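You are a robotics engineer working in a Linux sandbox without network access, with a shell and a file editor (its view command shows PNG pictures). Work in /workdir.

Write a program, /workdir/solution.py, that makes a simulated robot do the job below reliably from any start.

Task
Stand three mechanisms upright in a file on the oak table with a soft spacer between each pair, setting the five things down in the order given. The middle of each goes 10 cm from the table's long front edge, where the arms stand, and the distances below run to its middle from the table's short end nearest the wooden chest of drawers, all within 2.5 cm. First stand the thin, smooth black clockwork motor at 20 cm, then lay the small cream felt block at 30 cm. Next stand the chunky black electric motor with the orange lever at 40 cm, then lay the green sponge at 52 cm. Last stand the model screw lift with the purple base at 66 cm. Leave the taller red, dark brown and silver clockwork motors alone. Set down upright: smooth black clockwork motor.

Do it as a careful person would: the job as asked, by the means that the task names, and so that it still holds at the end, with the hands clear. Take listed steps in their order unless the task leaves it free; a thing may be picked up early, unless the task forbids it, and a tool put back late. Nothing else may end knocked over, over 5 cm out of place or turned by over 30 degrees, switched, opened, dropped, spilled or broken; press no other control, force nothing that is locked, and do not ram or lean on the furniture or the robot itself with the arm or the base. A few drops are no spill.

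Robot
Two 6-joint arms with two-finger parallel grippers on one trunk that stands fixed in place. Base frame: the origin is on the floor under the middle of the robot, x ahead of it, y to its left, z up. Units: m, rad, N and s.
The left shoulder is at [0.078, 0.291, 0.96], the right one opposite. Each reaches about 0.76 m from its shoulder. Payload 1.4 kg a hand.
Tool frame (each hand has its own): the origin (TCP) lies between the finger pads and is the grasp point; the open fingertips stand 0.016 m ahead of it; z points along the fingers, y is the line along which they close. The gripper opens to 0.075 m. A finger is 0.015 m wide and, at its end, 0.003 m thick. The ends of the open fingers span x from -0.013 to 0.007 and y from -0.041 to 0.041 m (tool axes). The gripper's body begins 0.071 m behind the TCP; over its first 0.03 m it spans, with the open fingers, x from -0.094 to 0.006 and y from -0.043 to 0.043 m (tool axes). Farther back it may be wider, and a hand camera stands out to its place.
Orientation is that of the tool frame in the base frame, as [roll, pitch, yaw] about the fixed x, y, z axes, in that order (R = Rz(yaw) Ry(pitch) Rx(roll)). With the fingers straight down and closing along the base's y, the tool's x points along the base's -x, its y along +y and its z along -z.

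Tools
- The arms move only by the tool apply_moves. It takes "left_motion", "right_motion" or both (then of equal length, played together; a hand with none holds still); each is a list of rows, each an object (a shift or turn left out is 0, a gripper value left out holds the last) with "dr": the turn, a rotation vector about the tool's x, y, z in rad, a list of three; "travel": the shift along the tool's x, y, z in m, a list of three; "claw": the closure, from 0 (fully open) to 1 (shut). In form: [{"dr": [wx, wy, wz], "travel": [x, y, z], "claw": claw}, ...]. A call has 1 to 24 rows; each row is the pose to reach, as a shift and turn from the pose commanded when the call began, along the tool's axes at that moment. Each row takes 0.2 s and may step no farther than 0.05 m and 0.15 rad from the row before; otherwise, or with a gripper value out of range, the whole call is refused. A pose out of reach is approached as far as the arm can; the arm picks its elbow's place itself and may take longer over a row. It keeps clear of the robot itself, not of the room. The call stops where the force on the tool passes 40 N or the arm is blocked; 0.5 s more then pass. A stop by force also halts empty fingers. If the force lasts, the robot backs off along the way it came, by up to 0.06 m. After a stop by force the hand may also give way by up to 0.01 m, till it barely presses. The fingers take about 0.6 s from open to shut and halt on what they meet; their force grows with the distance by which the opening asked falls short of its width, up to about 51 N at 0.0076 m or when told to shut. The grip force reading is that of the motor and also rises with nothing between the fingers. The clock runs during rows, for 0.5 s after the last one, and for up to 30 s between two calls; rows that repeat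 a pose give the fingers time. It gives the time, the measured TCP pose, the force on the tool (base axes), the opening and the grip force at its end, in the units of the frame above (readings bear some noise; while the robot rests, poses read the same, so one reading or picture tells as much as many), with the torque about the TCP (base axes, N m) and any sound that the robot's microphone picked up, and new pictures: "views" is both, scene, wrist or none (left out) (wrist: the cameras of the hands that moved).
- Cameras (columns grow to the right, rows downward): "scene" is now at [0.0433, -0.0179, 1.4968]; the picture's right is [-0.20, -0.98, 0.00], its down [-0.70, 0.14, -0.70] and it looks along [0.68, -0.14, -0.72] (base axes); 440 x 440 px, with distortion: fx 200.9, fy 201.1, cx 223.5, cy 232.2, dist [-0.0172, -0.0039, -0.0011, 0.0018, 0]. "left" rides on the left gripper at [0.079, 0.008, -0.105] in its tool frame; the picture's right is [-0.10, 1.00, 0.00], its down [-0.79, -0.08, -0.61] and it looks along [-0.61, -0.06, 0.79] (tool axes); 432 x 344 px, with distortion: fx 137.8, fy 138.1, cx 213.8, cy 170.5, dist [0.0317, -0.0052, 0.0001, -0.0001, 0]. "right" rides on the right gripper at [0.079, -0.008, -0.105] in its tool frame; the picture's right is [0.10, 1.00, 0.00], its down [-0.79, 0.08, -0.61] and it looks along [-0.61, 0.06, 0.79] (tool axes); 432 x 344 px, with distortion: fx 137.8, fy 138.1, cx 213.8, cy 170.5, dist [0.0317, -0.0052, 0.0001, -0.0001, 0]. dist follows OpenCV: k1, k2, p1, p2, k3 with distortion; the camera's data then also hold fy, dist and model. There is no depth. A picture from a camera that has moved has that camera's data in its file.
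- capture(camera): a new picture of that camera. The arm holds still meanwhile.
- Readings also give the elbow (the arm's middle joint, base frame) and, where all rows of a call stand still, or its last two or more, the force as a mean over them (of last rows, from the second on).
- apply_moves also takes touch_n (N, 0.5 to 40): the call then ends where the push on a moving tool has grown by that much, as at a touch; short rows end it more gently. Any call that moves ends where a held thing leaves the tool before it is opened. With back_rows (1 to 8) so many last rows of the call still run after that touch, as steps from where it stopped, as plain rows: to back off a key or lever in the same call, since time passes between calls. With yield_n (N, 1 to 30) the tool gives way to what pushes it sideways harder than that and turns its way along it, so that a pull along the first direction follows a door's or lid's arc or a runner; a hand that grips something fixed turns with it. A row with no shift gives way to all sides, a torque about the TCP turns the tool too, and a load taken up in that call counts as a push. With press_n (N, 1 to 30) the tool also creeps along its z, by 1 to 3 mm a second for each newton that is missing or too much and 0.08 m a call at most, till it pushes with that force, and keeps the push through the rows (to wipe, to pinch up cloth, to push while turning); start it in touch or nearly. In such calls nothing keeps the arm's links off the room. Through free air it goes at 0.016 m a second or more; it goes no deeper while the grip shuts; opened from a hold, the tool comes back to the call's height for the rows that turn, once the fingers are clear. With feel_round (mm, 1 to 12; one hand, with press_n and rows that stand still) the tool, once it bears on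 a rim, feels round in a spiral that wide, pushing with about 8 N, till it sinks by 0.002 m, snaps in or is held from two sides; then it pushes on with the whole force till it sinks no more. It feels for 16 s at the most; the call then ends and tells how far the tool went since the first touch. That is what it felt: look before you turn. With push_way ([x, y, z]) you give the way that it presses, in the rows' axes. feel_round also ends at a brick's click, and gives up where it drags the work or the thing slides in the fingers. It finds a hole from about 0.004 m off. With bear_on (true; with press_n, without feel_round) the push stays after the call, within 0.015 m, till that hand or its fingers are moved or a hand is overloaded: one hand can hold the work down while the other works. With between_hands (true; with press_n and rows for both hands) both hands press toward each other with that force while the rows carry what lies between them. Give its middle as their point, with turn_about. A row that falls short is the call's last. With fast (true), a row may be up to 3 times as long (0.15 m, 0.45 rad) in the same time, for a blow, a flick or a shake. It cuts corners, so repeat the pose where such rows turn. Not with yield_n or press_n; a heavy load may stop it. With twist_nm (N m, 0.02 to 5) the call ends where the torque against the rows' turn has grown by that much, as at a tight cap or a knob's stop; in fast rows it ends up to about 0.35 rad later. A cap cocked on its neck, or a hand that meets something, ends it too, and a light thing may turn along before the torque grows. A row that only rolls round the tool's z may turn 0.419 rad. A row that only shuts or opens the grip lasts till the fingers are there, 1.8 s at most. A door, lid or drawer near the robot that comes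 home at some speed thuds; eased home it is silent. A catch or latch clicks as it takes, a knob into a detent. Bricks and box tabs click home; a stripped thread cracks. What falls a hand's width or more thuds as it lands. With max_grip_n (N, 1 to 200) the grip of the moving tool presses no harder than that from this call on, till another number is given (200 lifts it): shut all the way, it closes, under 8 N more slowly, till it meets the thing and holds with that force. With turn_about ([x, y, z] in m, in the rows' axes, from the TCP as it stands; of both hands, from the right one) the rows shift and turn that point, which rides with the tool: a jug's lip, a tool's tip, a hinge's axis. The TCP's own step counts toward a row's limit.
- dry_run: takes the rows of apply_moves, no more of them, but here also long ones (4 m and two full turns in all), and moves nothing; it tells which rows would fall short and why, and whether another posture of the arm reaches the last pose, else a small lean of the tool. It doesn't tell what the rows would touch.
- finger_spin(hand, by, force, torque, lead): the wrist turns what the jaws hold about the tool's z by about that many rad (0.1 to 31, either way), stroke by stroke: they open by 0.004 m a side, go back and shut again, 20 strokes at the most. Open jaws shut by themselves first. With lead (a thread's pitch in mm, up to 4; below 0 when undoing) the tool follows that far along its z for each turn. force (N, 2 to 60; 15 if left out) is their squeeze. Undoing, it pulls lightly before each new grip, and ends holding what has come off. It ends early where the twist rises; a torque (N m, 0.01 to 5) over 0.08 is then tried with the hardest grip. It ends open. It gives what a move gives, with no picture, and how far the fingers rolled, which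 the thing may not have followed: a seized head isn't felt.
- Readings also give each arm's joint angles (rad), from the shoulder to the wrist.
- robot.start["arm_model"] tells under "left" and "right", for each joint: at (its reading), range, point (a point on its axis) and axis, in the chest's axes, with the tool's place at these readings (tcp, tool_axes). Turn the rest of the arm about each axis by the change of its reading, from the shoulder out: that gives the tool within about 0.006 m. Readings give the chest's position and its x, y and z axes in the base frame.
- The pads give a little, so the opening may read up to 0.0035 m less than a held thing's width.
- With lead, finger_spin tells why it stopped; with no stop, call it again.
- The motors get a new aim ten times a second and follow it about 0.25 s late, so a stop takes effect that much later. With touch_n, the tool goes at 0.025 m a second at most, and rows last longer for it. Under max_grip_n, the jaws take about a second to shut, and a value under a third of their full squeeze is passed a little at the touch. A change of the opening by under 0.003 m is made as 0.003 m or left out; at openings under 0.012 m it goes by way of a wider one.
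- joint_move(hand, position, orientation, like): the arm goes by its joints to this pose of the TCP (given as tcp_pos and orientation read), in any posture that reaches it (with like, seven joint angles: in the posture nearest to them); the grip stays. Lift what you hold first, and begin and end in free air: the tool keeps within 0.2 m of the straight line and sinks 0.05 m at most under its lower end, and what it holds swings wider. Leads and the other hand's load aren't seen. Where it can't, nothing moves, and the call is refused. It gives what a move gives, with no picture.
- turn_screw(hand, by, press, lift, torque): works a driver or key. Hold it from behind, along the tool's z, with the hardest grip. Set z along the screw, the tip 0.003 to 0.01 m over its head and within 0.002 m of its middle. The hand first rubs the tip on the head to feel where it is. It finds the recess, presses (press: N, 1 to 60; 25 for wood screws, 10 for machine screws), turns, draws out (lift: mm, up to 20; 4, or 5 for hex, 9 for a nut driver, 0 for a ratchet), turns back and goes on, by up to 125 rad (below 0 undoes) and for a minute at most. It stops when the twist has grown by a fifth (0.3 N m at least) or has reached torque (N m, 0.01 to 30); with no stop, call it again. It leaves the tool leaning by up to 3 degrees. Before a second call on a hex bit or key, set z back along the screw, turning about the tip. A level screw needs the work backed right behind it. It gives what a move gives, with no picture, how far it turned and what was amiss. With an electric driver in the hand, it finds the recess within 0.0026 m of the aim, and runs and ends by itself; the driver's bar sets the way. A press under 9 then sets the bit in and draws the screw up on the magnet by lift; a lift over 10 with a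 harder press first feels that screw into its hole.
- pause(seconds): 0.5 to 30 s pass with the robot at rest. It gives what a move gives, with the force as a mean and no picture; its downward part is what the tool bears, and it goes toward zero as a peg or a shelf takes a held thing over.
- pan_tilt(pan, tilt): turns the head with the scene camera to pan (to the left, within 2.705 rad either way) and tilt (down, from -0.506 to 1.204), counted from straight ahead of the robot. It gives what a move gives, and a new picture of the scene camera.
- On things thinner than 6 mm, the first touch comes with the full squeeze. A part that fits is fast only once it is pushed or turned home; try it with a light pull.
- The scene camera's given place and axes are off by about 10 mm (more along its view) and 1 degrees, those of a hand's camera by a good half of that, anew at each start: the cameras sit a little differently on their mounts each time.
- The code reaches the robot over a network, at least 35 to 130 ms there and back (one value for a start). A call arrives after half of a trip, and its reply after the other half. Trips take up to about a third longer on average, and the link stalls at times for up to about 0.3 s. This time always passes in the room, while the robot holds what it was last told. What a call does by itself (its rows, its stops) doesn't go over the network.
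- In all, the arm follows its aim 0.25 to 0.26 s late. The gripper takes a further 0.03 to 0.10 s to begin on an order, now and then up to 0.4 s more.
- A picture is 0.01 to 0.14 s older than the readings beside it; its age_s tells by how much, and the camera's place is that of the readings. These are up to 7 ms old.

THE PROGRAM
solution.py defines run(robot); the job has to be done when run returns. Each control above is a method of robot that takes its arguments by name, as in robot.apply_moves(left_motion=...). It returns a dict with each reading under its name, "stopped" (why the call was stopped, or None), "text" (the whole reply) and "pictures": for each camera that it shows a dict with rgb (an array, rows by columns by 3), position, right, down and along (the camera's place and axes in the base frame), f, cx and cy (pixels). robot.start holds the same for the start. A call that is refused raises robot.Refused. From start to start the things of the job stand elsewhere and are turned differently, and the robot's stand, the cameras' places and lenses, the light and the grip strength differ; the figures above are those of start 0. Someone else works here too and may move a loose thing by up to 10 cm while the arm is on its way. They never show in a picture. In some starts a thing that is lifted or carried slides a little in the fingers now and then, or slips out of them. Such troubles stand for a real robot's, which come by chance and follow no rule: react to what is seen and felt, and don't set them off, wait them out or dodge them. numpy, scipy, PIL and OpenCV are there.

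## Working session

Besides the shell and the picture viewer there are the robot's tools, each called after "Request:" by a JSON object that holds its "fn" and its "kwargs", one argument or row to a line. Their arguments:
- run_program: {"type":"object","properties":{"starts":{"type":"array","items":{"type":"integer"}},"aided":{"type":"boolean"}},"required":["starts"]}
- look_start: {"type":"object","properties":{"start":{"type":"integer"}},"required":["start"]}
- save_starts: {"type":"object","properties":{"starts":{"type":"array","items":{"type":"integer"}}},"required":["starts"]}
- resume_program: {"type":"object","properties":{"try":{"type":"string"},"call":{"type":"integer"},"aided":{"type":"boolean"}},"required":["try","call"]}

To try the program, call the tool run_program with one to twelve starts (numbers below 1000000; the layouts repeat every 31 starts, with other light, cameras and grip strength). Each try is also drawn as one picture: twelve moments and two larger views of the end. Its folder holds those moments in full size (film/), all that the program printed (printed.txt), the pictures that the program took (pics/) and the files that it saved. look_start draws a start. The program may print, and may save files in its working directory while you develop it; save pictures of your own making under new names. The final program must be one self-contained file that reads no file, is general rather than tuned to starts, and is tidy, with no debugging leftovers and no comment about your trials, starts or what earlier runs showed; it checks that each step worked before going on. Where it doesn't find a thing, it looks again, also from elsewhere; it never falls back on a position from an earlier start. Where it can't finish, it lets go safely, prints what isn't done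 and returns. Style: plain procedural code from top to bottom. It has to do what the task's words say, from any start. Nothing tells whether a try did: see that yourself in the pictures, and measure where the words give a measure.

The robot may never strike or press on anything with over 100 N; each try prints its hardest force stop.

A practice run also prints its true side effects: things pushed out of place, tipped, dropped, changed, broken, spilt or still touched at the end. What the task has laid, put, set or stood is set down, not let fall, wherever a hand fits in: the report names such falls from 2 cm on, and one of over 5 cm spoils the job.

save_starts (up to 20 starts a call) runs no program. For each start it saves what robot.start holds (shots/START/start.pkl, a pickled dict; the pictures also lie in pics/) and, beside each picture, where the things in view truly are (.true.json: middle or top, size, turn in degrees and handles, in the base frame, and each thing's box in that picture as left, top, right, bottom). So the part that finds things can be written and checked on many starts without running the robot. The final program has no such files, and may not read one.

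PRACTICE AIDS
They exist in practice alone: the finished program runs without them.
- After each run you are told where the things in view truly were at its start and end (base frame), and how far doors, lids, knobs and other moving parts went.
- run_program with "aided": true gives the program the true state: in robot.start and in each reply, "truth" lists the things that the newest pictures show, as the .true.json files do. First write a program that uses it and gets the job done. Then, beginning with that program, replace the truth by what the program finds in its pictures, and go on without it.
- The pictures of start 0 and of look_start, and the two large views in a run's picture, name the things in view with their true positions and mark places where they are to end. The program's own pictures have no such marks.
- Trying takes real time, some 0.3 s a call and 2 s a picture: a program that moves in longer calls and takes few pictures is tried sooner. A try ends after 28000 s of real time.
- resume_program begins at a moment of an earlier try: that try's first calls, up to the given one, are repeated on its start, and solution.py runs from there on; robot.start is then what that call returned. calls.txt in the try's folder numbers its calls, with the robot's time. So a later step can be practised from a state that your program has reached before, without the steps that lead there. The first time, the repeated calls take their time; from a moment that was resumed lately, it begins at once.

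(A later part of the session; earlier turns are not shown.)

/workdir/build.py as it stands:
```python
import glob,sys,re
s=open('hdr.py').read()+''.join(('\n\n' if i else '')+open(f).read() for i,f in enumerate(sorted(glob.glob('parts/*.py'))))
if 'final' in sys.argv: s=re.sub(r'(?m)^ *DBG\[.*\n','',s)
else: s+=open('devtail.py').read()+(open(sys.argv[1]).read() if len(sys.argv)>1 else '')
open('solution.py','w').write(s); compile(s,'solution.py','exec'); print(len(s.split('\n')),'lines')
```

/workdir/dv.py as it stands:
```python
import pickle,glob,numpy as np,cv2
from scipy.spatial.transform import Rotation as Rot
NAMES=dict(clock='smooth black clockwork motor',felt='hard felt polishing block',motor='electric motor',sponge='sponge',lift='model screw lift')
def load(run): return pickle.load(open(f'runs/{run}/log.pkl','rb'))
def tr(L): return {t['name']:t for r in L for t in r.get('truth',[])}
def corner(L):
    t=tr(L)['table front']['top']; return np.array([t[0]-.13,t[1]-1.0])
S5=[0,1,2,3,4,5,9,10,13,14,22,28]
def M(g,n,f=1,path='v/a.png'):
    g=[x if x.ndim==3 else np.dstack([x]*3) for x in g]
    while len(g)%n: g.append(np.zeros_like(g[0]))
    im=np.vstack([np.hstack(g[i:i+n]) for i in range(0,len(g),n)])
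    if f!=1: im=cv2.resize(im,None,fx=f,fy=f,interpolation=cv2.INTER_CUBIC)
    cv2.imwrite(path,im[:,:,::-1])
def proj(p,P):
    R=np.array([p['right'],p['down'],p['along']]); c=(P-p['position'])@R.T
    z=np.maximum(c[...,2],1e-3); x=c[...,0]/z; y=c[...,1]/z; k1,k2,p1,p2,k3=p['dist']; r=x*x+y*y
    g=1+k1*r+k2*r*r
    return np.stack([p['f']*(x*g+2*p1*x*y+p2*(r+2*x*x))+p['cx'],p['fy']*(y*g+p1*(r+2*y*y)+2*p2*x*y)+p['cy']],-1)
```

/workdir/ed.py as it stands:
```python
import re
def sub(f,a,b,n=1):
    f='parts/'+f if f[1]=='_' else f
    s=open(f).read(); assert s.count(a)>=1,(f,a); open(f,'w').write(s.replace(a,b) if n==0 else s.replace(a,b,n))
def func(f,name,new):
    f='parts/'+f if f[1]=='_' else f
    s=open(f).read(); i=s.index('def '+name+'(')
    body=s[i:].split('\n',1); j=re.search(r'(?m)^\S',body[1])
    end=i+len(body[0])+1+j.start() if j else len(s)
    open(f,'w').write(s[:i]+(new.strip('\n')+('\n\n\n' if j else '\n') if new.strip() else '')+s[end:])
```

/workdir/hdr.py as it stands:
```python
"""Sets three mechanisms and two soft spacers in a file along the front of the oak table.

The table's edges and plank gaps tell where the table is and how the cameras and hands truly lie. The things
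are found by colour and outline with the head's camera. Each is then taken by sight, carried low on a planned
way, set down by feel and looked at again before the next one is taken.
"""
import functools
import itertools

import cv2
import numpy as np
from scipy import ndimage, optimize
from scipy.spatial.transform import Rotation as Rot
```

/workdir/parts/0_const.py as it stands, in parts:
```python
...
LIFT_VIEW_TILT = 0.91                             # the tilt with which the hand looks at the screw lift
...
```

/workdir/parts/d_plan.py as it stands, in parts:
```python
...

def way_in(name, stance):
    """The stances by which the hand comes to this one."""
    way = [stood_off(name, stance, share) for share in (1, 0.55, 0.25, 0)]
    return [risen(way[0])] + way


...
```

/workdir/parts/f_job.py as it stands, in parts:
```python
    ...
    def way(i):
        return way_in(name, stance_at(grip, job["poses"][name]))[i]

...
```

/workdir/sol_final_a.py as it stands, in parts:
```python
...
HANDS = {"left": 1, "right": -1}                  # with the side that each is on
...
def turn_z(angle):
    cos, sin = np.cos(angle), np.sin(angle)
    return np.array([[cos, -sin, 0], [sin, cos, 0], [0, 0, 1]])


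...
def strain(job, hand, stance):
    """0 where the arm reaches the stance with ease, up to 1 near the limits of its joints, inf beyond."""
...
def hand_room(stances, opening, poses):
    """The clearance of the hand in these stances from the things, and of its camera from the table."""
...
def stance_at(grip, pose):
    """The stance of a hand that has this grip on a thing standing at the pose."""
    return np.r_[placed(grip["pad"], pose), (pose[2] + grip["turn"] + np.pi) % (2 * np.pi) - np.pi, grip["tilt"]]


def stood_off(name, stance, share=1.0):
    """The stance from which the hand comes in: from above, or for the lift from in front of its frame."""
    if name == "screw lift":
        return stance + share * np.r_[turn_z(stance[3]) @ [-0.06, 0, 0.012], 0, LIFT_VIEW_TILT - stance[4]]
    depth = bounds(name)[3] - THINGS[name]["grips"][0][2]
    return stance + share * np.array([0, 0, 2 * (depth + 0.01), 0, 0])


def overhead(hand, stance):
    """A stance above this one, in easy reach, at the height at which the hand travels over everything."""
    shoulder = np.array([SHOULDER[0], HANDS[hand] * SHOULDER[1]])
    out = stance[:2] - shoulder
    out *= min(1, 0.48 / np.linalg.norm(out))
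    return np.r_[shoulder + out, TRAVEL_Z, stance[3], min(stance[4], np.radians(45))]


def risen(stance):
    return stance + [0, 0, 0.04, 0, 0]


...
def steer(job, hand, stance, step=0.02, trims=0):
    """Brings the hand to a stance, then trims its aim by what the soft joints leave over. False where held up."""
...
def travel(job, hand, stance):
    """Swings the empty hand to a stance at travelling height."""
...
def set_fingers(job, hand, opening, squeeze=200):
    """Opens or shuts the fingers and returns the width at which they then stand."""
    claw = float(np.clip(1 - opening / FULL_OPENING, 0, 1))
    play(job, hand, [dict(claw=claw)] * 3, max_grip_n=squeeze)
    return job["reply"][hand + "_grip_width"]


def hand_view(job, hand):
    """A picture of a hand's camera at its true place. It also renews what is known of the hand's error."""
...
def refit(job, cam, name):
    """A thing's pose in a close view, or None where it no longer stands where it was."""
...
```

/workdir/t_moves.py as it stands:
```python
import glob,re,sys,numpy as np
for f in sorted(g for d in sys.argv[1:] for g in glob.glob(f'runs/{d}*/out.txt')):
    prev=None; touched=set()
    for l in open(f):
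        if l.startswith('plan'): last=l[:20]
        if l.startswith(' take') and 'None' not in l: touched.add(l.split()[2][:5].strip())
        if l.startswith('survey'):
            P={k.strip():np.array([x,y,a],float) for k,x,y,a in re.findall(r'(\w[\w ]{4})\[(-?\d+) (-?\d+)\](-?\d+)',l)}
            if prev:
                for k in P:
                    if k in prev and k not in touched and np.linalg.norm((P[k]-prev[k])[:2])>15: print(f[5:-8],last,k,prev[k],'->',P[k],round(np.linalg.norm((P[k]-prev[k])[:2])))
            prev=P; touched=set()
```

View /workdir/v/s3134.png

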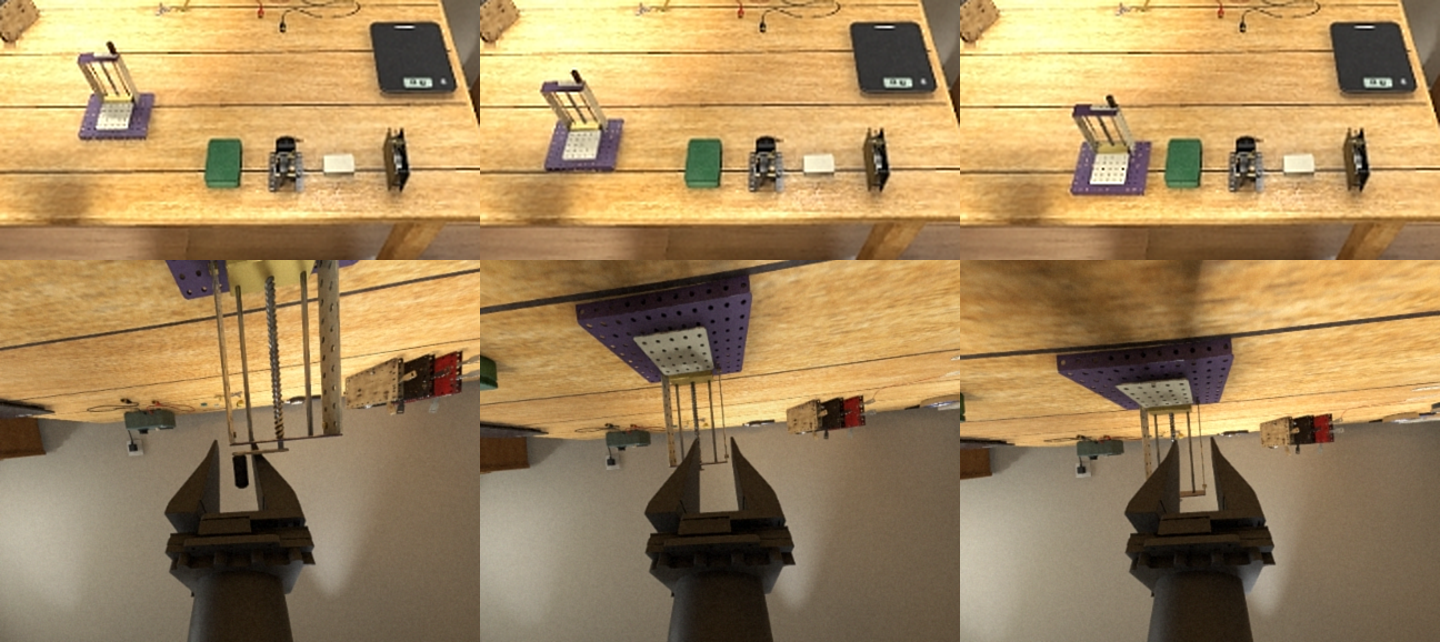

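View /workdir/v/final_ends2.png

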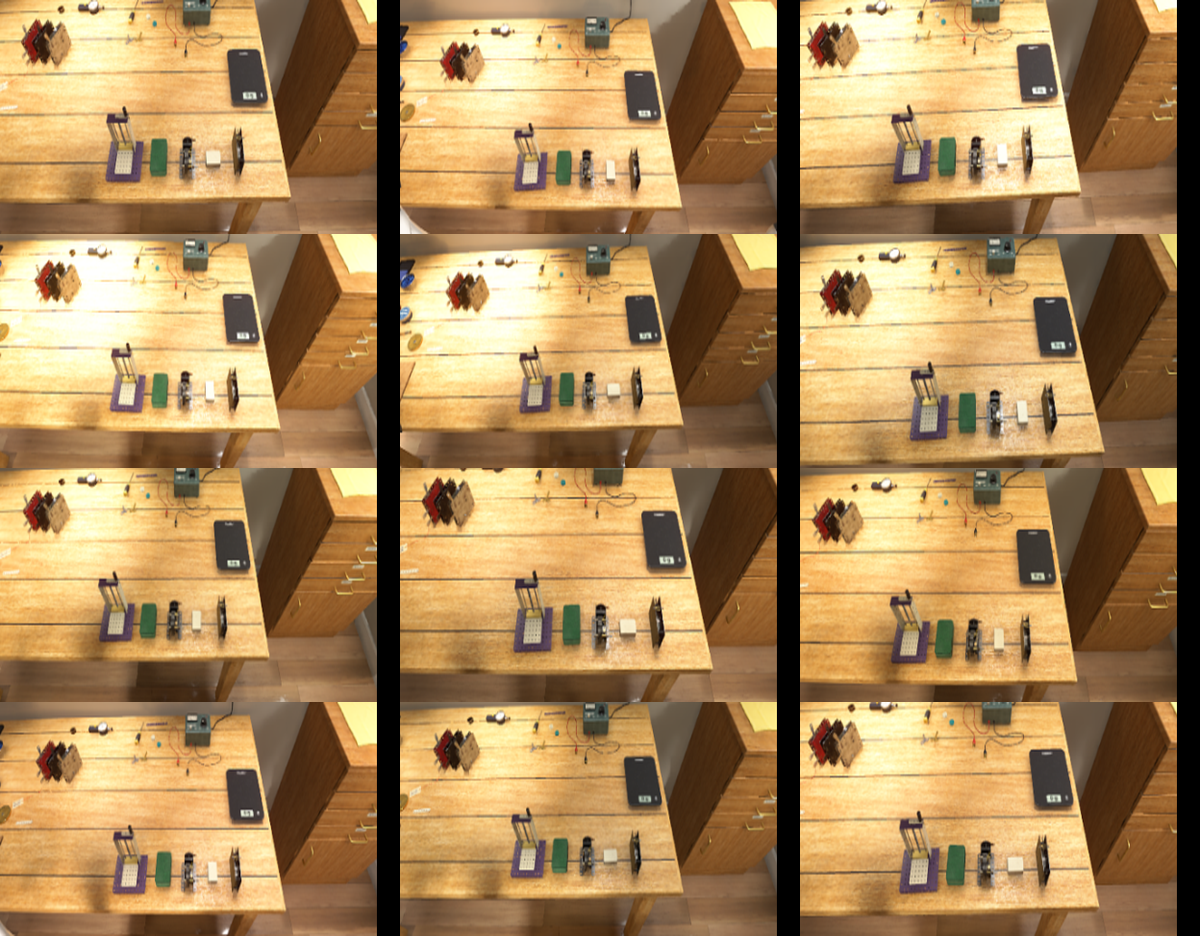

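```bash
cd /workdir && python - <<'E'
import json, numpy as np
from PIL import Image
d='runs/028_start3134/pics/'
for f in ('179_left','189_left','192_left'):
    j=json.load(open(d+f+'.json')); print(f,{k:(np.round(v,4).tolist() if isinstance(v,list) else v) for k,v in j.items() if k in('position','along','right')})
im=Image.open(d+'179_left.png').convert('RGB').crop((130,0,330,260)).resize((800,1040),Image.LANCZOS)
Image.fromarray((255*(np.asarray(im)/255)**0.6).astype('uint8')).rotate(180).save('v/a.png')
E
python t_moves.py 013 014 015 016 020 022 023 024 025 026 | head -30; cat devtail.py | head -80
```

```text
179_left {'position': [0.4205, 0.3374, 0.8996], 'right': [0.0704, 0.9906, 0.1172], 'along': [0.9951, -0.0779, 0.0606]}
189_left {'position': [0.3338, 0.4032, 0.8883], 'right': [0.0627, 0.992, 0.11], 'along': [0.9978, -0.0596, -0.0305]}
192_left {'position': [0.3327, 0.3995, 0.8463], 'right': [0.0212, 0.9944, 0.1032], 'along': [0.9993, -0.0179, -0.0334]}
014_start7 plan felt block 1s c felt [143. 379.  82.] -> [237. 365.  68.] 95
014_start8 plan felt block 1s c felt [130. 427.  -1.] -> [183. 460. -10.] 62
015_start16 plan electric motor  clock [208. 532. -15.] -> [326. 467. -11.] 135
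015_start16 plan electric motor  screw [354. 698.  -1.] -> [346. 740. -29.] 43
015_start16 plan electric motor  clock [326. 467. -11.] -> [192. 264. -22.] 243
015_start17 plan felt block 0s c felt [180. 385.  -9.] -> [265. 431.  -2.] 97
015_start19 plan felt block 1s c felt [125. 432. -44.] -> [ 85. 476. -44.] 59
016_start16 plan screw lift 0s c screw [352. 698.  -1.] -> [405. 674.  -3.] 58
020_start47 plan felt block 0s c felt [215. 314.  80.] -> [134. 273.  85.] 91
024_start1003 plan felt block 0s c felt [217. 349. -80.] -> [186. 394. -72.] 55
024_start1010 plan screw lift 0s c screw [344. 656.  -1.] -> [292. 667.   9.] 53


# ======== dev logging (not in the final file)
import pickle, time, traceback
DBG = {}; LOG = []; _f = open('out.txt', 'w'); _J = {}
np.set_printoptions(precision=3, suppress=True, linewidth=200)
def P(*a): print(*a, file=_f, flush=True)
def mm(v): return '[' + ' '.join(f'{1000*x:.0f}' for x in v) + ']'
def dg(v): return '[' + ' '.join(f'{57.3*x:.1f}' for x in v) + ']'
class Proxy:
    def __init__(s, r): s._r = r; s.n = 0; s.truth = {}
    def __getattr__(s, k):
        v = getattr(s._r, k)
        if k in ('apply_moves', 'joint_move', 'pan_tilt', 'capture', 'pause'):
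            def f(**kw):
                s.n += 1
                try: r = v(**kw)
                except s._r.Refused as e: P('  REFUSED', k, e); raise
                for t in r.get('truth', []): s.truth[t['name']] = t
                if r.get('stopped'): P('  STOPPED', s.n, r['stopped'])
                for l in r['text'].split('\n'):
                    if any(w in l for w in ('sound', 'short', 'heard')): P('  TEXT', s.n, l[:200])
                return r
            return f
        return v
def wrap(name, after):
    g = globals()[name]
    def f(*a, **k):
        t = time.process_time(); r = g(*a, **k); after(r, time.process_time() - t, *a, **k); return r
    globals()[name] = f
def _steer(r, t, job, hand, stance, step=0, trims=0):
    p, R = reading(job, hand); q, Q = as_read(job, hand, stance); e = job['reply']
    P(f"   s{job['robot'].n} {mm(stance[:3])} miss{mm(p-q)} trim{mm(job['trim'][hand][:3])}{dg(job['trim'][hand][3:])} rot{dg(Rot.from_matrix(R@Q.T).as_rotvec())} F{np.round(e[hand+'_contact_force']).astype(int)} w{e[hand+'_grip_width']*1000:.1f}", '' if r else 'FAIL')
def _view(r, t, job, hand):
    e, n = DBG['line']; P(f"  view{len(LOG)} c{job['robot'].n} {hand} err{mm(e[:3])}{dg(e[3:])} n{n}", '' if job['mount'][hand] else 'NOMOUNT')
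    c = dict(r, rgb=r['rgb'].astype('u1'), free=r['free'].astype('u1')); del c['grey']
    LOG.append(dict(cam=c, hand=hand, poses={k: v.copy() for k, v in job['poses'].items()}, table=job['table'], read=reading(job, hand), error=job['error'][hand].copy(), n=n, opening=job['reply'][hand+'_grip_width']))
def _refit(r, t, job, cam, name):
    d, m, s = DBG['fit']; LOG[-1].update(name=name, found=job['poses'][name] + d); P(f"  refit {name} d{mm(d[:2])}{dg(d[2:])} match {m:.2f} shown {s:.2f}", 'LOST' if r is None else '')
def _survey(r, t, job):
    P(f"survey c{job['robot'].n} t{job['reply']['time_s']:.0f}", ' '.join(f"{k[:5]}{mm(v[:2]-job['table'][:2])}{57.3*v[2]:.0f}/{DBG[k]:.2f}" for k, v in job['poses'].items()), r or '')
def _plan(r, t, job, name, goal):
    if r is None: P('plan', name, 'NONE'); return
    g = r['grip']; P(f"plan {name} {t:.0f}s cost {r['cost']:.0f} {r['hand']} pad{mm(g['pad'])} turn/tilt{dg([g['turn'], g['tilt']])} open{g['opening']*1000:.0f} h{r['height']*1000:.0f} stops", [(mm(s[:2]-job['table'][:2]), round(57.3*s[2])) for s in r['stops']])
def _take(r, t, job, name, hand, grip): P(f" take c{job['robot'].n} {name} {r} held {grip.get('held')} pad{mm(grip['pad'])}")
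def _carry(r, t, job, name, hand, *a): P(f" carry c{job['robot'].n} {r} w {job['reply'][hand+'_grip_width']}")
for _n, _a in dict(steer=_steer, hand_view=_view, refit=_refit, survey=_survey, plan_transfer=_plan, take=_take, carry=_carry).items(): wrap(_n, _a)
SCN = []
def _find(r, t, cam, table, expected, pull, known):
    c = dict(cam, rgb=cam['rgb'].astype('u1'), free=cam['free'].astype('u1')); del c['grey']
    SCN.append(dict(cam=c, table=table, pull=pull, expected={k: v.copy() for k, v in expected.items()}, poses={k: v.copy() for k, v in r.items()}))
wrap('find_things', _find)
wrap('plan_room', lambda r, t, job, name: P('ROOM', name, r and r[0], f'{t:.0f}s'))
wrap('calibrate', lambda r, t, job: P('calibrated', r, mm(job['table']) if r else ''))
_run = run
def run(robot):
    try: _run(Proxy(robot))
    except Exception: P(traceback.format_exc()); print('CRASH')
    finally: pickle.dump(LOG, open('log.pkl', 'wb')); pickle.dump(SCN, open('scenes.pkl', 'wb'))
```

View /workdir/v/a.png

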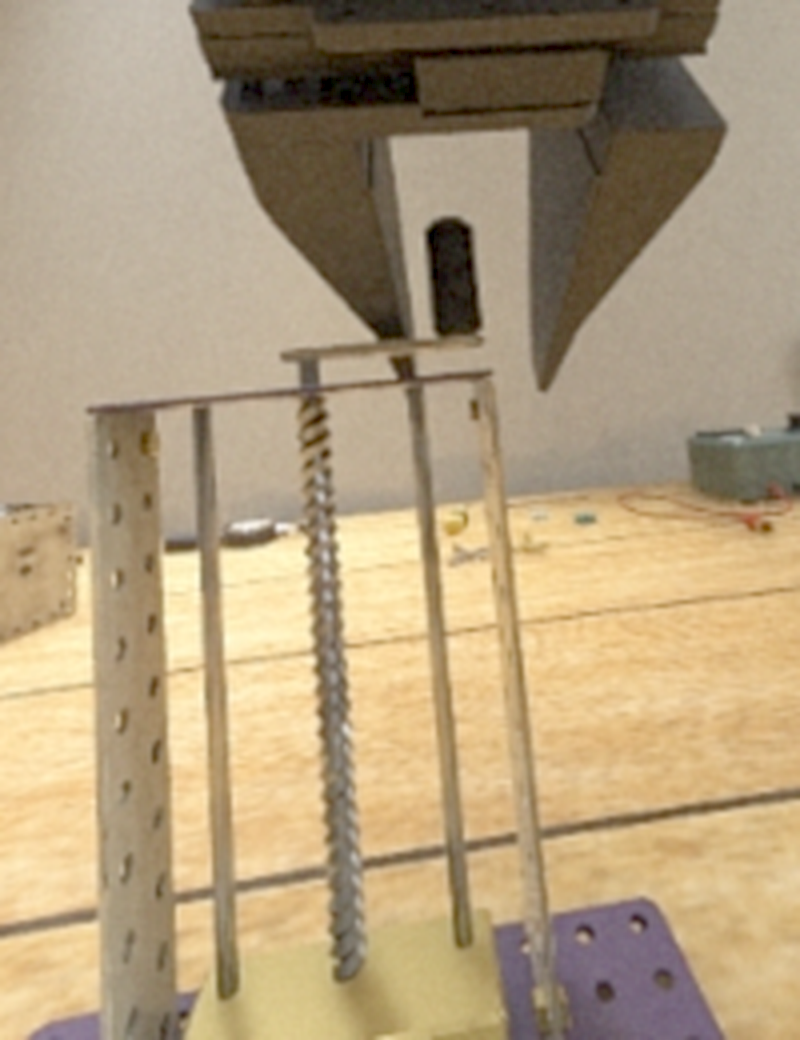

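```bash
cd /workdir
cp -r parts parts_a; cp hdr.py hdr_a.py; cat t_plan.py | head -40; grep -n "def sight" -A50 parts/f_job.py | head -70; grep -n "LIFT_VIEW_TILT" hdr.py parts/*.py; ls parts
```

```text
from ld import *
import json,time,sys
def layout(s):
    T={}
    for f in glob.glob(f'shots/{s}/**/*.true.json',recursive=True):
        d=json.load(open(f)); d=d if isinstance(d,list) else d.get('things',d)
        for t in d: T[t['name']]=t
    t=T['table front']['top']; table=np.array([t[0]-.13,t[1]-1,0])
    P={LONG[n]:tpose(T[NAMES[n]],n) for n in NAMES}; P['scale']=table+[.39,.115,0]
    return table,P
d=pickle.load(open('shots/0/start.pkl','rb'))
def show(table,P):
    job=dict(arms=d['arm_model'],chest=np.array(d['chest position']),error={h:np.zeros(6) for h in HANDS},table=table,poses=P); o=''; t0=time.time()
    for name,a in FILE:
        g=on_table(table,.1,a); p=plan_transfer(job,name,g); oth={k:v for k,v in P.items() if k!=name}
        if p is None: o+=' | NONE'; P[name]=np.r_[g[:2],0]; continue
        st=stance_at(p['grip'],P[name]); room=hand_room(way_in(name,st),p['grip']['opening'],oth); P[name]=p['stops'][-1]
        o+=f" |{p['cost']:3.0f} {p['hand'][0]} t{np.degrees(st[4]):2.0f} r{room*1000:2.0f} h{p['height']*100:.0f}{'c'*(len(p['stops'])-1)}"
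        if name=='felt block': o+=f" y{np.degrees(st[3]):.0f}"
        if name in('sponge',): o+=f" x{p['grip']['pad'][0]*1000:.0f} y{np.degrees(P[name][2]):.0f}"
        if name in('screw lift',): o+=f" y{np.degrees(P[name][2]):.0f}"
        if np.hypot(*(P[name][:2]-g[:2]))>.001: o+='*'
    return f'{time.time()-t0:3.0f}s'+o
if __name__=='__main__':
  for s in (map(int,sys.argv[1:]) if sys.argv[1:] else range(31)): print(f'{s:2d}',show(*layout(s)),flush=True)
3:def sight(job, name, hand, first):
4-    """Looks at a thing with the hand's camera and sets its pose right. False where it may have been moved."""
5-    before = job["poses"][name]
6-    pose = refit(job, hand_view(job, hand), name)
7-    if pose is None or np.linalg.norm((pose - before)[:2]) > 0.014:
8-        missed, job["missed"][name] = job["missed"].get(name, np.inf), before
9-        if np.linalg.norm((missed - before)[:2]) > 0.008:     # till the head's camera finds it at this place again
10-            return False
11-    if pose is not None:
12-        change, ahead = pose - before, turn_z(job["stance"][hand][3])[:, 0]
13-        change -= (0.5 if first else 1.0) * (change @ ahead) * ahead      # a low view tells the range poorly
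14-        if first:
15-            job["error"][hand][1] -= change[1]                # the planks don't show an error along them
16-            change[1] = 0
17-        job["poses"][name] = before + change
18-    return True
19-
20-
21-def take(job, name, hand, grip):
22-    """Closes in on a thing by sight and grips it. False where it has moved or the grip isn't right."""
23-    def way(i):
24-        return way_in(name, stance_at(grip, job["poses"][name]))[i]
25-
26-    looks = (0, 1) if name == "screw lift" else (1, 2)
27-    if not travel(job, hand, overhead(hand, way(0))):
28-        return False
29-    set_fingers(job, hand, grip["opening"])
30-    for i, step, trims in ((0, 0.03, 0), (1, 0.008, 2), (2, 0.008, 2), (4, 0.008, 4)):
31-        if not steer(job, hand, way(i), step, trims):
32-            return False
33-        if i in looks and not sight(job, name, hand, i == looks[0]):
34-            return False
35-        if i == looks[1] and not steer(job, hand, way(i), 0.008, 3):
36-            return False
37-    pose = job["poses"][name]
38-    pad = (stance_now(job, hand)[:3] - [pose[0], pose[1], TABLE_Z]) @ turn_z(pose[2])
39-    across = turn_z(grip["turn"])[:, 1]
40-    grip["pad"] = pad - across * ((pad - grip["pad"]) @ across)       # the fingers centre the thing between them
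41-    grip["held"] = set_fingers(job, hand, 0.0, THINGS[name]["squeeze"])
42-    return -(0.04 if name == "sponge" else 0.006) < grip["held"] - grip["width"] < 0.006
43-
44-
45-def holds(job, hand, grip):
46-    return job["reply"][hand + "_grip_width"] > 0.5 * grip["held"]
47-
48-
49-def carry(job, name, hand, grip, height, stops):
50-    """Lifts the gripped thing and carries it to just above the last stop. False where it slips out or is held up."""
51-    start = job["poses"][name]
52-    legs = [(start, height, 0.006, 4)] + [(pose, height, 0.007, 0) for pose in stops] + [(stops[-1], 0.008, 0.008, 2)]
53-    stances = [stance_at(grip, pose) + [0, 0, above, 0, 0] for pose, above, _, _ in legs]
parts/0_const.py:89:LIFT_VIEW_TILT = 0.91                             # the tilt with which the hand looks at the screw lift
parts/d_plan.py:108:        return stance + share * np.r_[turn_z(stance[3]) @ [-0.06, 0, 0.012], 0, LIFT_VIEW_TILT - stance[4]]
parts/f_job.py:106:    if "held" in grip or name == "screw lift" and stance[4] > LIFT_VIEW_TILT + 0.01:
0_const.py
a_cam.py
b_calib.py
c_find.py
d_plan.py
e_move.py
f_job.py
```

```bash
cd /workdir && cat ld.py | head -20; cat > t_look.py <<'E'
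from ld import *
d=pickle.load(open('shots/0/start.pkl','rb'))
job=dict(arms=d['arm_model'],chest=np.array(d['chest position']),error={h:np.zeros(6) for h in HANDS})
for tilt in (15,25,35):
    print('tilt',tilt)
    for x in (0.36,0.40,0.45,0.5,0.6,0.7,0.78):
        row=''
        for y in (0.1,0.2,0.3,0.4,0.5):
            w=[]
            for yaw in (-.4,0,.4):
                pose=np.array([x,y,yaw]); grip=dict(pad=np.array([.038,.0295,.07]),turn=0,tilt=np.radians(68))
                st=stance_at(grip,pose)
                A=np.r_[risen(st)[:3]+turn_z(st[3])@[-.145,0,.012],st[3],np.radians(tilt)]
                base=max(strain(job,'left',s) for s in (st,risen(stood_off('screw lift',st))))
                a=max(strain(job,'left',A),strain(job,'left',overhead('left',A)))
                w.append('  -' if base==np.inf else '  X' if a==np.inf else f'{a*10:3.0f}')
            row+=''.join(w)+' |'
        print(f'{x:.2f}',row)
# clearance of the lookout and its descent from a lift shifted by up to 10 cm
for tilt in (15,25,35):
    grip=dict(pad=np.array([.038,.0295,.07]),turn=0,tilt=np.radians(68)); pose=np.array([.6,.3,0]); st=stance_at(grip,pose)
    A=np.r_[risen(st)[:3]+turn_z(st[3])@[-.145,0,.012],st[3],np.radians(tilt)]
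    print(tilt,min(hand_room(np.linspace(A,overhead('left',A),8),.033,{'screw lift':pose+[r*np.cos(a),r*np.sin(a),t]}) for r in(.05,.1) for a in np.arange(0,6.3,.26) for t in(-.25,0,.25)))
E
python t_look.py
```

```text
from dv import *
DBG={}
for f in ['hdr.py']+sorted(glob.glob('parts/*.py')): exec(compile(open(f).read(),f,'exec'))
np.set_printoptions(precision=4,suppress=True,linewidth=170)
def toolpose(r,h): return np.array(r[h+'_tcp_pos']),Rot.from_euler('xyz',r[h+'_orientation']).as_matrix()
LONG=dict(clock='clockwork motor',felt='felt block',motor='electric motor',sponge='sponge',lift='screw lift')
def tpose(t,n):
    if 'corners' in t:
        c=np.array(t['corners']); d=c[0]-c[3]; y=np.arctan2(d[1],d[0])
    else: y=np.radians(t.get('yaw',0)+(90 if n=='lift' else 0))
    return np.array([t['centre'][0],t['centre'][1],y])
def wire(im,cam,parts,f,off=(0,0),col=(0,255,255)):
    for b in parts:
        uv=(project(cam,b)-off+.5)*f-.5
        for i in range(8):
            for k in(1,2,4):
                if not i&k: cv2.line(im,tuple(int(a*4) for a in uv[i]),tuple(int(a*4) for a in uv[i|k]),col,1,cv2.LINE_AA,2)
def handcam(r,h,m,table,guess=np.zeros(6),span=8):
    p,R=toolpose(r,h); cam=camera_of(r['pictures'][h]); cam.update(p=p+R@m[0],R=m[1]@R.T)
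    cam['free']=1-cv2.dilate(silhouette(cam,hand_parts(r[h+'_grip_width'])[:-3]@R.T+p),np.ones((5,5),'u1')).astype('f4')
tilt 15
0.36   0  0  3 |  0  0  0 |  0  0  0 |  1  0  0 |  6  0  0 |
0.40   0  0  2 |  0  0  0 |  0  0  0 |  0  0  0 |  6  0  0 |
0.45   0  0  2 |  0  0  0 |  0  0  0 |  0  0  0 | 10  0  0 |
0.50   0  0  5 |  0  0  0 |  0  0  0 |  3  0  0 |  X  1  0 |
0.60   X  X  X |  X  4  X |  X  3  4 |  X  9  4 |  X  X  X |
0.70   X  X  X |  X  X  X |  X  X  X |  X  X  X |  -  X  X |
0.78   -  -  - |  -  -  - |  -  -  - |  -  -  - |  -  -  - |
tilt 25
0.36   0  0  1 |  0  0  0 |  0  0  0 |  0  0  0 |  4  0  0 |
0.40   0  0  0 |  0  0  0 |  0  0  0 |  0  0  0 |  3  0  0 |
0.45   0  0  0 |  0  0  0 |  0  0  0 |  0  0  0 |  3  0  0 |
0.50   0  0  0 |  0  0  0 |  0  0  0 |  0  0  0 |  6  0  0 |
0.60   0  0 10 |  0  0  0 |  0  0  0 |  6  0  0 |  X  3  0 |
0.70   6  5  X |  4  3  X |  6  3  5 |  X  3  3 |  -  X  2 |
0.78   -  -  - |  -  -  - |  -  -  - |  -  -  - |  -  -  - |
tilt 35
0.36   0  0  1 |  0  0  0 |  0  0  0 |  0  0  0 |  3  0  0 |
0.40   0  0  0 |  0  0  0 |  0  0  0 |  0  0  0 |  0  0  0 |
0.45   0  0  0 |  0  0  0 |  0  0  0 |  0  0  0 |  0  0  0 |
0.50   0  0  0 |  0  0  0 |  0  0  0 |  0  0  0 |  0  0  0 |
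0.60   0  0  0 |  0  0  0 |  0  0  0 |  0  0  0 |  2  0  0 |
0.70   0  0  3 |  0  0  0 |  0  0  0 |  2  0  0 |  -  0  0 |
0.78   -  -  - |  -  -  - |  -  -  - |  -  -  - |  -  -  - |
15 -0.0023169251293087834
25 0.005743144906154709
35 0.0068576302738546525
```

```bash
cd /workdir && python - <<'E'
from ed import *
sub('0_const.py','''LIFT_VIEW_TILT = 0.91                             # the tilt with which the hand looks at the screw lift
''','''LOOKOUT_TILT, LIFT_VIEW_TILT = 0.61, 0.91         # the tilts with which the hand looks at the screw lift: far and near
''')
sub('d_plan.py','''def way_in(name, stance):''','''def lookout(stance):
    """Where the hand comes down for the tall screw lift: so far in front that it can't meet one that was moved."""
    return np.r_[risen(stance)[:3] + turn_z(stance[3]) @ [-0.145, 0, 0.012], stance[3], LOOKOUT_TILT]


def way_in(name, stance):''')
sub('f_job.py','''def sight(job, name, hand, first):''','''def seems_moved(job, name, pose, limit):
    """Whether a close view misses a thing at its place, unless the head's camera has found it there again since."""
    before = job["poses"][name]
    if pose is not None and np.linalg.norm((pose - before)[:2]) <= limit:
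        return False
    missed, job["missed"][name] = job["missed"].get(name, np.inf), before
    return np.linalg.norm((missed - before)[:2]) > 0.008


def sight(job, name, hand, first):''')
sub('f_job.py','''    if pose is None or np.linalg.norm((pose - before)[:2]) > 0.014:
        missed, job["missed"][name] = job["missed"].get(name, np.inf), before
        if np.linalg.norm((missed - before)[:2]) > 0.008:     # till the head's camera finds it at this place again
            return False
''','''    if seems_moved(job, name, pose, 0.014):
        return False
''')
sub('f_job.py','''    if not travel(job, hand, overhead(hand, way(0))):
        return False
    set_fingers(job, hand, grip["opening"])
''','''    wary = name == "screw lift" and strain(job, hand, lookout(way(4))) < 1
    if not travel(job, hand, overhead(hand, lookout(way(4)) if wary else way(0))):
        return False
    set_fingers(job, hand, grip["opening"])
    if wary and (not steer(job, hand, lookout(way(4)), 0.03)
                 or seems_moved(job, name, refit(job, hand_view(job, hand), name), 0.025)):
        return False
''')
E
python build.py && awk 'length>120' parts/*.py | head
```

```text
1200 lines
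```

Request:
{"fn": "run_program", "kwargs": {
  "starts": [3134,1010,16,4001,4002,4003]
}}

```text
start 3134: the program ran to its end; ended at 280 s after 178 calls; force stops 0; side effects: none; picture: runs/029_start3134/film.png
truly, at the start (base frame, m): smooth black clockwork motor middle [0.518, -0.184, 0.798], turned 0.0 degrees; table front top [0.46, 0.6, 0.76], turned -90.0 degrees; hard felt polishing block middle [0.452, 0.009, 0.771], turned -89.0 degrees; electric motor middle [0.516, 0.184, 0.792], turned 0.0 degrees; sponge middle [0.563, -0.092, 0.776]; model screw lift middle [0.56, 0.357, 0.831], turned -90.0 degrees; electric motor shaft middle [0.488, 0.171, 0.792], turned to 0.0 degrees (shut 0.0, open 360.0); lift platform middle [0.573, 0.357, 0.781], slid to -0.0 (shut 0.0, open 0.049); smooth black clockwork motor drive shaft middle [0.537, -0.184, 0.83], turned to 0.0 degrees (shut 0.0, open 360.0)
truly, at the end (base frame, m): smooth black clockwork motor middle [0.427, -0.201, 0.798], turned -1.0 degrees; table front top [0.46, 0.6, 0.76], turned -90.0 degrees; hard felt polishing block middle [0.434, -0.098, 0.771], turned -90.0 degrees; electric motor middle [0.43, 0.005, 0.792], turned 0.0 degrees; sponge middle [0.436, 0.119, 0.776]; model screw lift middle [0.43, 0.258, 0.831], turned -90.0 degrees
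truly, parts that move: electric motor shaft turns from 0 (shut) to 360 (open) degrees: 0 at the start, 0 to 0 on the way, 0 at the end; lift platform slides from 0 (shut) to 49 (open) mm: -0 at the start, -0 to -0 on the way, 0 at the end; smooth black clockwork motor drive shaft turns from 0 (shut) to 360 (open) degrees: 0 at the start, 0 to 0 on the way, 0 at the end; lift screw crank turns from 0 (shut) to 2160 (open) degrees: -0 at the start, -0 to 0.1 on the way, 0 at the end; kitchen scale tare button slides from 0 (shut) to 2 (open) mm: -0 at the start, -0 to -0 on the way, -0 at the end; electric motor reversing lever turns from 0 (shut) to 28 (open) degrees: 0 at the start, 0 to 0 on the way, 0 at the end; outer terminal nut turns from 0 (shut) to 360 (open) degrees: 0 at the start, 0 to 0 on the way, 0 at the end; outer terminal nut neck slides from 0 (shut) to 1 (open) mm: 0 at the start, 0 to 0 on the way, 0 at the end
All five things are in their places.

start 1010: the program ran to its end; ended at 337 s after 218 calls; force stops 0; side effects: none; picture: runs/029_start1010/film.png
truly, at the start (base frame, m): smooth black clockwork motor middle [0.504, -0.162, 0.798], turned 0.0 degrees; table front top [0.46, 0.6, 0.76], turned -90.0 degrees; hard felt polishing block middle [0.491, -0.056, 0.771], turned 107.0 degrees; electric motor middle [0.569, 0.128, 0.792], turned 0.0 degrees; sponge middle [0.619, -0.109, 0.776]; model screw lift middle [0.672, 0.254, 0.831], turned -90.0 degrees; lift screw crank middle [0.709, 0.24, 0.878], turned to -0.0 degrees (shut 0.0, open 2160.0); smooth black clockwork motor drive shaft middle [0.523, -0.163, 0.83], turned to 0.0 degrees (shut 0.0, open 360.0); lift platform middle [0.685, 0.254, 0.781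], slid to -0.0 (shut 0.0, open 0.049)
truly, at the end (base frame, m): smooth black clockwork motor middle [0.428, -0.201, 0.798], turned 0.0 degrees; table front top [0.46, 0.6, 0.76], turned -90.0 degrees; hard felt polishing block middle [0.433, -0.102, 0.771], turned 90.0 degrees; electric motor middle [0.428, 0.003, 0.792], turned -1.0 degrees; sponge middle [0.432, 0.118, 0.776]; model screw lift middle [0.433, 0.264, 0.831], turned -90.0 degrees
truly, parts that move: lift screw crank turns from 0 (shut) to 2160 (open) degrees: -0 at the start, -0 to 0.1 on the way, -0 at the end; smooth black clockwork motor drive shaft turns from 0 (shut) to 360 (open) degrees: 0 at the start, 0 to 0 on the way, -0 at the end; lift platform slides from 0 (shut) to 49 (open) mm: -0 at the start, -0 to -0 on the way, -0 at the end; electric motor shaft turns from 0 (shut) to 360 (open) degrees: 0 at the start, 0 to 0 on the way, -0 at the end; kitchen scale tare button slides from 0 (shut) to 2 (open) mm: -0 at the start, -0 to -0 on the way, -0 at the end; electric motor reversing lever turns from 0 (shut) to 28 (open) degrees: 0 at the start, 0 to 0 on the way, 0 at the end; speed knob turns from 0 (shut) to 270 (open) degrees: 0 at the start, 0 to 0 on the way, 0 at the end; smooth black motor brake lever turns from 0 (shut) to -22 (open) degrees: 0 at the start, 0 to 0 on the way, 0 at the end
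All five things are in their places.

start 16: the program ran to its end; ended at 340 s after 218 calls; force stops 0; side effects: none; picture: runs/029_start16/film.png
truly, at the start (base frame, m): smooth black clockwork motor middle [0.508, -0.19, 0.798], turned 0.0 degrees; table front top [0.46, 0.6, 0.76], turned -90.0 degrees; hard felt polishing block middle [0.544, -0.085, 0.771], turned 89.0 degrees; electric motor middle [0.544, 0.13, 0.792], turned 0.0 degrees; sponge middle [0.634, -0.07, 0.776]; model screw lift middle [0.681, 0.295, 0.831], turned -90.0 degrees; electric motor shaft middle [0.516, 0.117, 0.792], turned to 0.0 degrees (shut 0.0, open 360.0); smooth black clockwork motor drive shaft middle [0.527, -0.191, 0.83], turned to 0.0 degrees (shut 0.0, open 360.0); lift screw crank middle [0.718, 0.281, 0.878], turned to -0.0 degrees (shut 0.0, open 2160.0)
truly, at the end (base frame, m): smooth black clockwork motor middle [0.445, -0.198, 0.798], turned -1.0 degrees; table front top [0.46, 0.6, 0.76], turned -90.0 degrees; hard felt polishing block middle [0.43, -0.103, 0.771], turned 91.0 degrees; electric motor middle [0.428, 0.009, 0.792], turned -1.0 degrees; sponge middle [0.438, 0.113, 0.776]; model screw lift middle [0.432, 0.256, 0.831], turned -87.0 degrees
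truly, parts that move: electric motor shaft turns from 0 (shut) to 360 (open) degrees: 0 at the start, 0 to 0 on the way, 0 at the end; smooth black clockwork motor drive shaft turns from 0 (shut) to 360 (open) degrees: 0 at the start, 0 to 0 on the way, 0 at the end; lift screw crank turns from 0 (shut) to 2160 (open) degrees: -0 at the start, -0 to -0 on the way, -0 at the end; lift platform slides from 0 (shut) to 49 (open) mm: -0 at the start, -0 to -0 on the way, -0 at the end; kitchen scale tare button slides from 0 (shut) to 2 (open) mm: -0 at the start, -0 to -0 on the way, -0 at the end; electric motor reversing lever turns from 0 (shut) to 28 (open) degrees: 0 at the start, 0 to 0.1 on the way, 0 at the end; smooth black motor brake lever turns from 0 (shut) to -22 (open) degrees: 0 at the start, 0 to 0 on the way, 0 at the end; outer terminal nut turns from 0 (shut) to 360 (open) degrees: -0 at the start, -0 to -0 on the way, 0 at the end
All five things are in their places.

start 4001: the program ran to its end; ended at 280 s after 178 calls; force stops 0; side effects: none; picture: runs/029_start4001/film.png
truly, at the start (base frame, m): smooth black clockwork motor middle [0.416, -0.119, 0.798], turned 0.0 degrees; table front top [0.41, 0.6, 0.76], turned -90.0 degrees; hard felt polishing block middle [0.477, -0.03, 0.771], turned 3.0 degrees; electric motor middle [0.46, 0.078, 0.792], turned 0.0 degrees; sponge middle [0.642, -0.095, 0.776]; model screw lift middle [0.536, 0.256, 0.831], turned -90.0 degrees; knurled brush cap middle [0.432, 0.066, 0.814], turned 0.0 degrees; smooth black clockwork motor drive shaft middle [0.435, -0.12, 0.83], turned to 0.0 degrees (shut 0.0, open 360.0); lift screw crank middle [0.573, 0.242, 0.878], turned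 to -0.0 degrees (shut 0.0, open 2160.0); lift platform middle [0.549, 0.256, 0.781], slid to -0.0 (shut 0.0, open 0.049)
truly, at the end (base frame, m): smooth black clockwork motor middle [0.375, -0.195, 0.798], turned 0.0 degrees; table front top [0.41, 0.6, 0.76], turned -90.0 degrees; hard felt polishing block middle [0.382, -0.101, 0.771], turned 0.0 degrees; electric motor middle [0.379, 0.003, 0.792], turned -1.0 degrees; sponge middle [0.392, 0.112, 0.776]; model screw lift middle [0.383, 0.258, 0.831], turned -89.0 degrees; lift screw crank middle [0.421, 0.245, 0.878], turned to -0.0 degrees (shut 0.0, open 2160.0)
truly, parts that move: smooth black clockwork motor drive shaft turns from 0 (shut) to 360 (open) degrees: 0 at the start, 0 to 0 on the way, -0 at the end; lift screw crank turns from 0 (shut) to 2160 (open) degrees: -0 at the start, -0 to 0.1 on the way, -0 at the end; lift platform slides from 0 (shut) to 49 (open) mm: -0 at the start, -0 to -0 on the way, -0 at the end; kitchen scale tare button slides from 0 (shut) to 2 (open) mm: -0 at the start, -0 to -0 on the way, -0 at the end; electric motor shaft turns from 0 (shut) to 360 (open) degrees: 0 at the start, 0 to 0 on the way, -0 at the end; electric motor reversing lever turns from 0 (shut) to 28 (open) degrees: 0 at the start, 0 to 0 on the way, 0 at the end; smooth black motor brake lever turns from 0 (shut) to -22 (open) degrees: 0 at the start, 0 to 0 on the way, 0 at the end; smooth black motor reversing lever turns from 0 (shut) to -20 (open) degrees: 0 at the start, 0 to 0 on the way, 0 at the end
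All five things are in their places.

start 4002: the program ran to its end; ended at 350 s after 216 calls; force stops 0; side effects: none; picture: runs/029_start4002/film.png
truly, at the start (base frame, m): smooth black clockwork motor middle [0.518, -0.184, 0.798], turned 0.0 degrees; table front top [0.46, 0.6, 0.76], turned -90.0 degrees; hard felt polishing block middle [0.452, 0.009, 0.771], turned -89.0 degrees; electric motor middle [0.516, 0.184, 0.792], turned 0.0 degrees; sponge middle [0.563, -0.092, 0.776]; model screw lift middle [0.56, 0.357, 0.831], turned -90.0 degrees; electric motor shaft middle [0.488, 0.171, 0.792], turned to 0.0 degrees (shut 0.0, open 360.0); lift screw crank middle [0.597, 0.343, 0.878], turned to -0.0 degrees (shut 0.0, open 2160.0); lift platform middle [0.573, 0.357, 0.781], slid to -0.0 (shut 0.0, open 0.049); smooth black clockwork motor drive shaft middle [0.537, -0.185, 0.83], turned to 0.0 degrees (shut 0.0, open 360.0)
truly, at the end (base frame, m): smooth black clockwork motor middle [0.429, -0.202, 0.798], turned 0.0 degrees; table front top [0.46, 0.6, 0.76], turned -90.0 degrees; hard felt polishing block middle [0.431, -0.099, 0.771], turned -88.0 degrees; electric motor middle [0.429, 0.006, 0.792], turned 0.0 degrees; sponge middle [0.435, 0.121, 0.776]; model screw lift middle [0.432, 0.258, 0.831], turned -90.0 degrees
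truly, parts that move: electric motor shaft turns from 0 (shut) to 360 (open) degrees: 0 at the start, 0 to 0 on the way, 0 at the end; lift screw crank turns from 0 (shut) to 2160 (open) degrees: -0 at the start, -0 to -0 on the way, 0 at the end; lift platform slides from 0 (shut) to 49 (open) mm: -0 at the start, -0 to -0 on the way, 0 at the end; smooth black clockwork motor drive shaft turns from 0 (shut) to 360 (open) degrees: 0 at the start, 0 to 0 on the way, 0 at the end; kitchen scale tare button slides from 0 (shut) to 2 (open) mm: -0 at the start, -0 to -0 on the way, -0 at the end; electric motor reversing lever turns from 0 (shut) to 28 (open) degrees: 0 at the start, 0 to 0 on the way, 0 at the end; speed knob turns from 0 (shut) to 270 (open) degrees: 0 at the start, 0 to 0 on the way, 0 at the end; outer terminal nut turns from 0 (shut) to 360 (open) degrees: 0 at the start, 0 to 0 on the way, 0 at the end
All five things are in their places.

start 4003: the program ran to its end; ended at 318 s after 203 calls; force stops 0; side effects: none; picture: runs/029_start4003/film.png
truly, at the start (base frame, m): smooth black clockwork motor middle [0.493, -0.161, 0.798], turned 0.0 degrees; table front top [0.46, 0.6, 0.76], turned -90.0 degrees; hard felt polishing block middle [0.459, 0.04, 0.771], turned -64.0 degrees; electric motor middle [0.519, 0.154, 0.792], turned 0.0 degrees; sponge middle [0.601, 0.043, 0.776]; model screw lift middle [0.617, 0.314, 0.831], turned -90.0 degrees; electric motor shaft middle [0.491, 0.141, 0.792], turned to 0.0 degrees (shut 0.0, open 360.0); smooth black clockwork motor drive shaft middle [0.512, -0.162, 0.83], turned to 0.0 degrees (shut 0.0, open 360.0); lift screw crank middle [0.654, 0.3, 0.878],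 turned to -0.0 degrees (shut 0.0, open 2160.0); lift platform middle [0.63, 0.314, 0.781], slid to -0.0 (shut 0.0, open 0.049)
truly, at the end (base frame, m): smooth black clockwork motor middle [0.429, -0.202, 0.798], turned 0.0 degrees; table front top [0.46, 0.6, 0.76], turned -90.0 degrees; hard felt polishing block middle [0.433, -0.1, 0.771], turned -91.0 degrees; electric motor middle [0.429, 0.01, 0.792], turned 0.0 degrees; sponge middle [0.436, 0.121, 0.776]; model screw lift middle [0.429, 0.26, 0.831], turned -92.0 degrees
truly, parts that move: electric motor shaft turns from 0 (shut) to 360 (open) degrees: 0 at the start, 0 to 0 on the way, 0 at the end; smooth black clockwork motor drive shaft turns from 0 (shut) to 360 (open) degrees: 0 at the start, 0 to 0 on the way, 0 at the end; lift screw crank turns from 0 (shut) to 2160 (open) degrees: -0 at the start, -0 to -0 on the way, -0 at the end; lift platform slides from 0 (shut) to 49 (open) mm: -0 at the start, -0 to -0 on the way, -0 at the end; kitchen scale tare button slides from 0 (shut) to 2 (open) mm: -0 at the start, -0 to -0 on the way, -0 at the end; electric motor reversing lever turns from 0 (shut) to 28 (open) degrees: 0 at the start, 0 to 0 on the way, 0 at the end; speed knob turns from 0 (shut) to 270 (open) degrees: 0 at the start, 0 to 0 on the way, 0 at the end; inner terminal nut turns from 0 (shut) to 360 (open) degrees: 0 at the start, 0 to 0 on the way, 0 at the end
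All five things are in their places.
```

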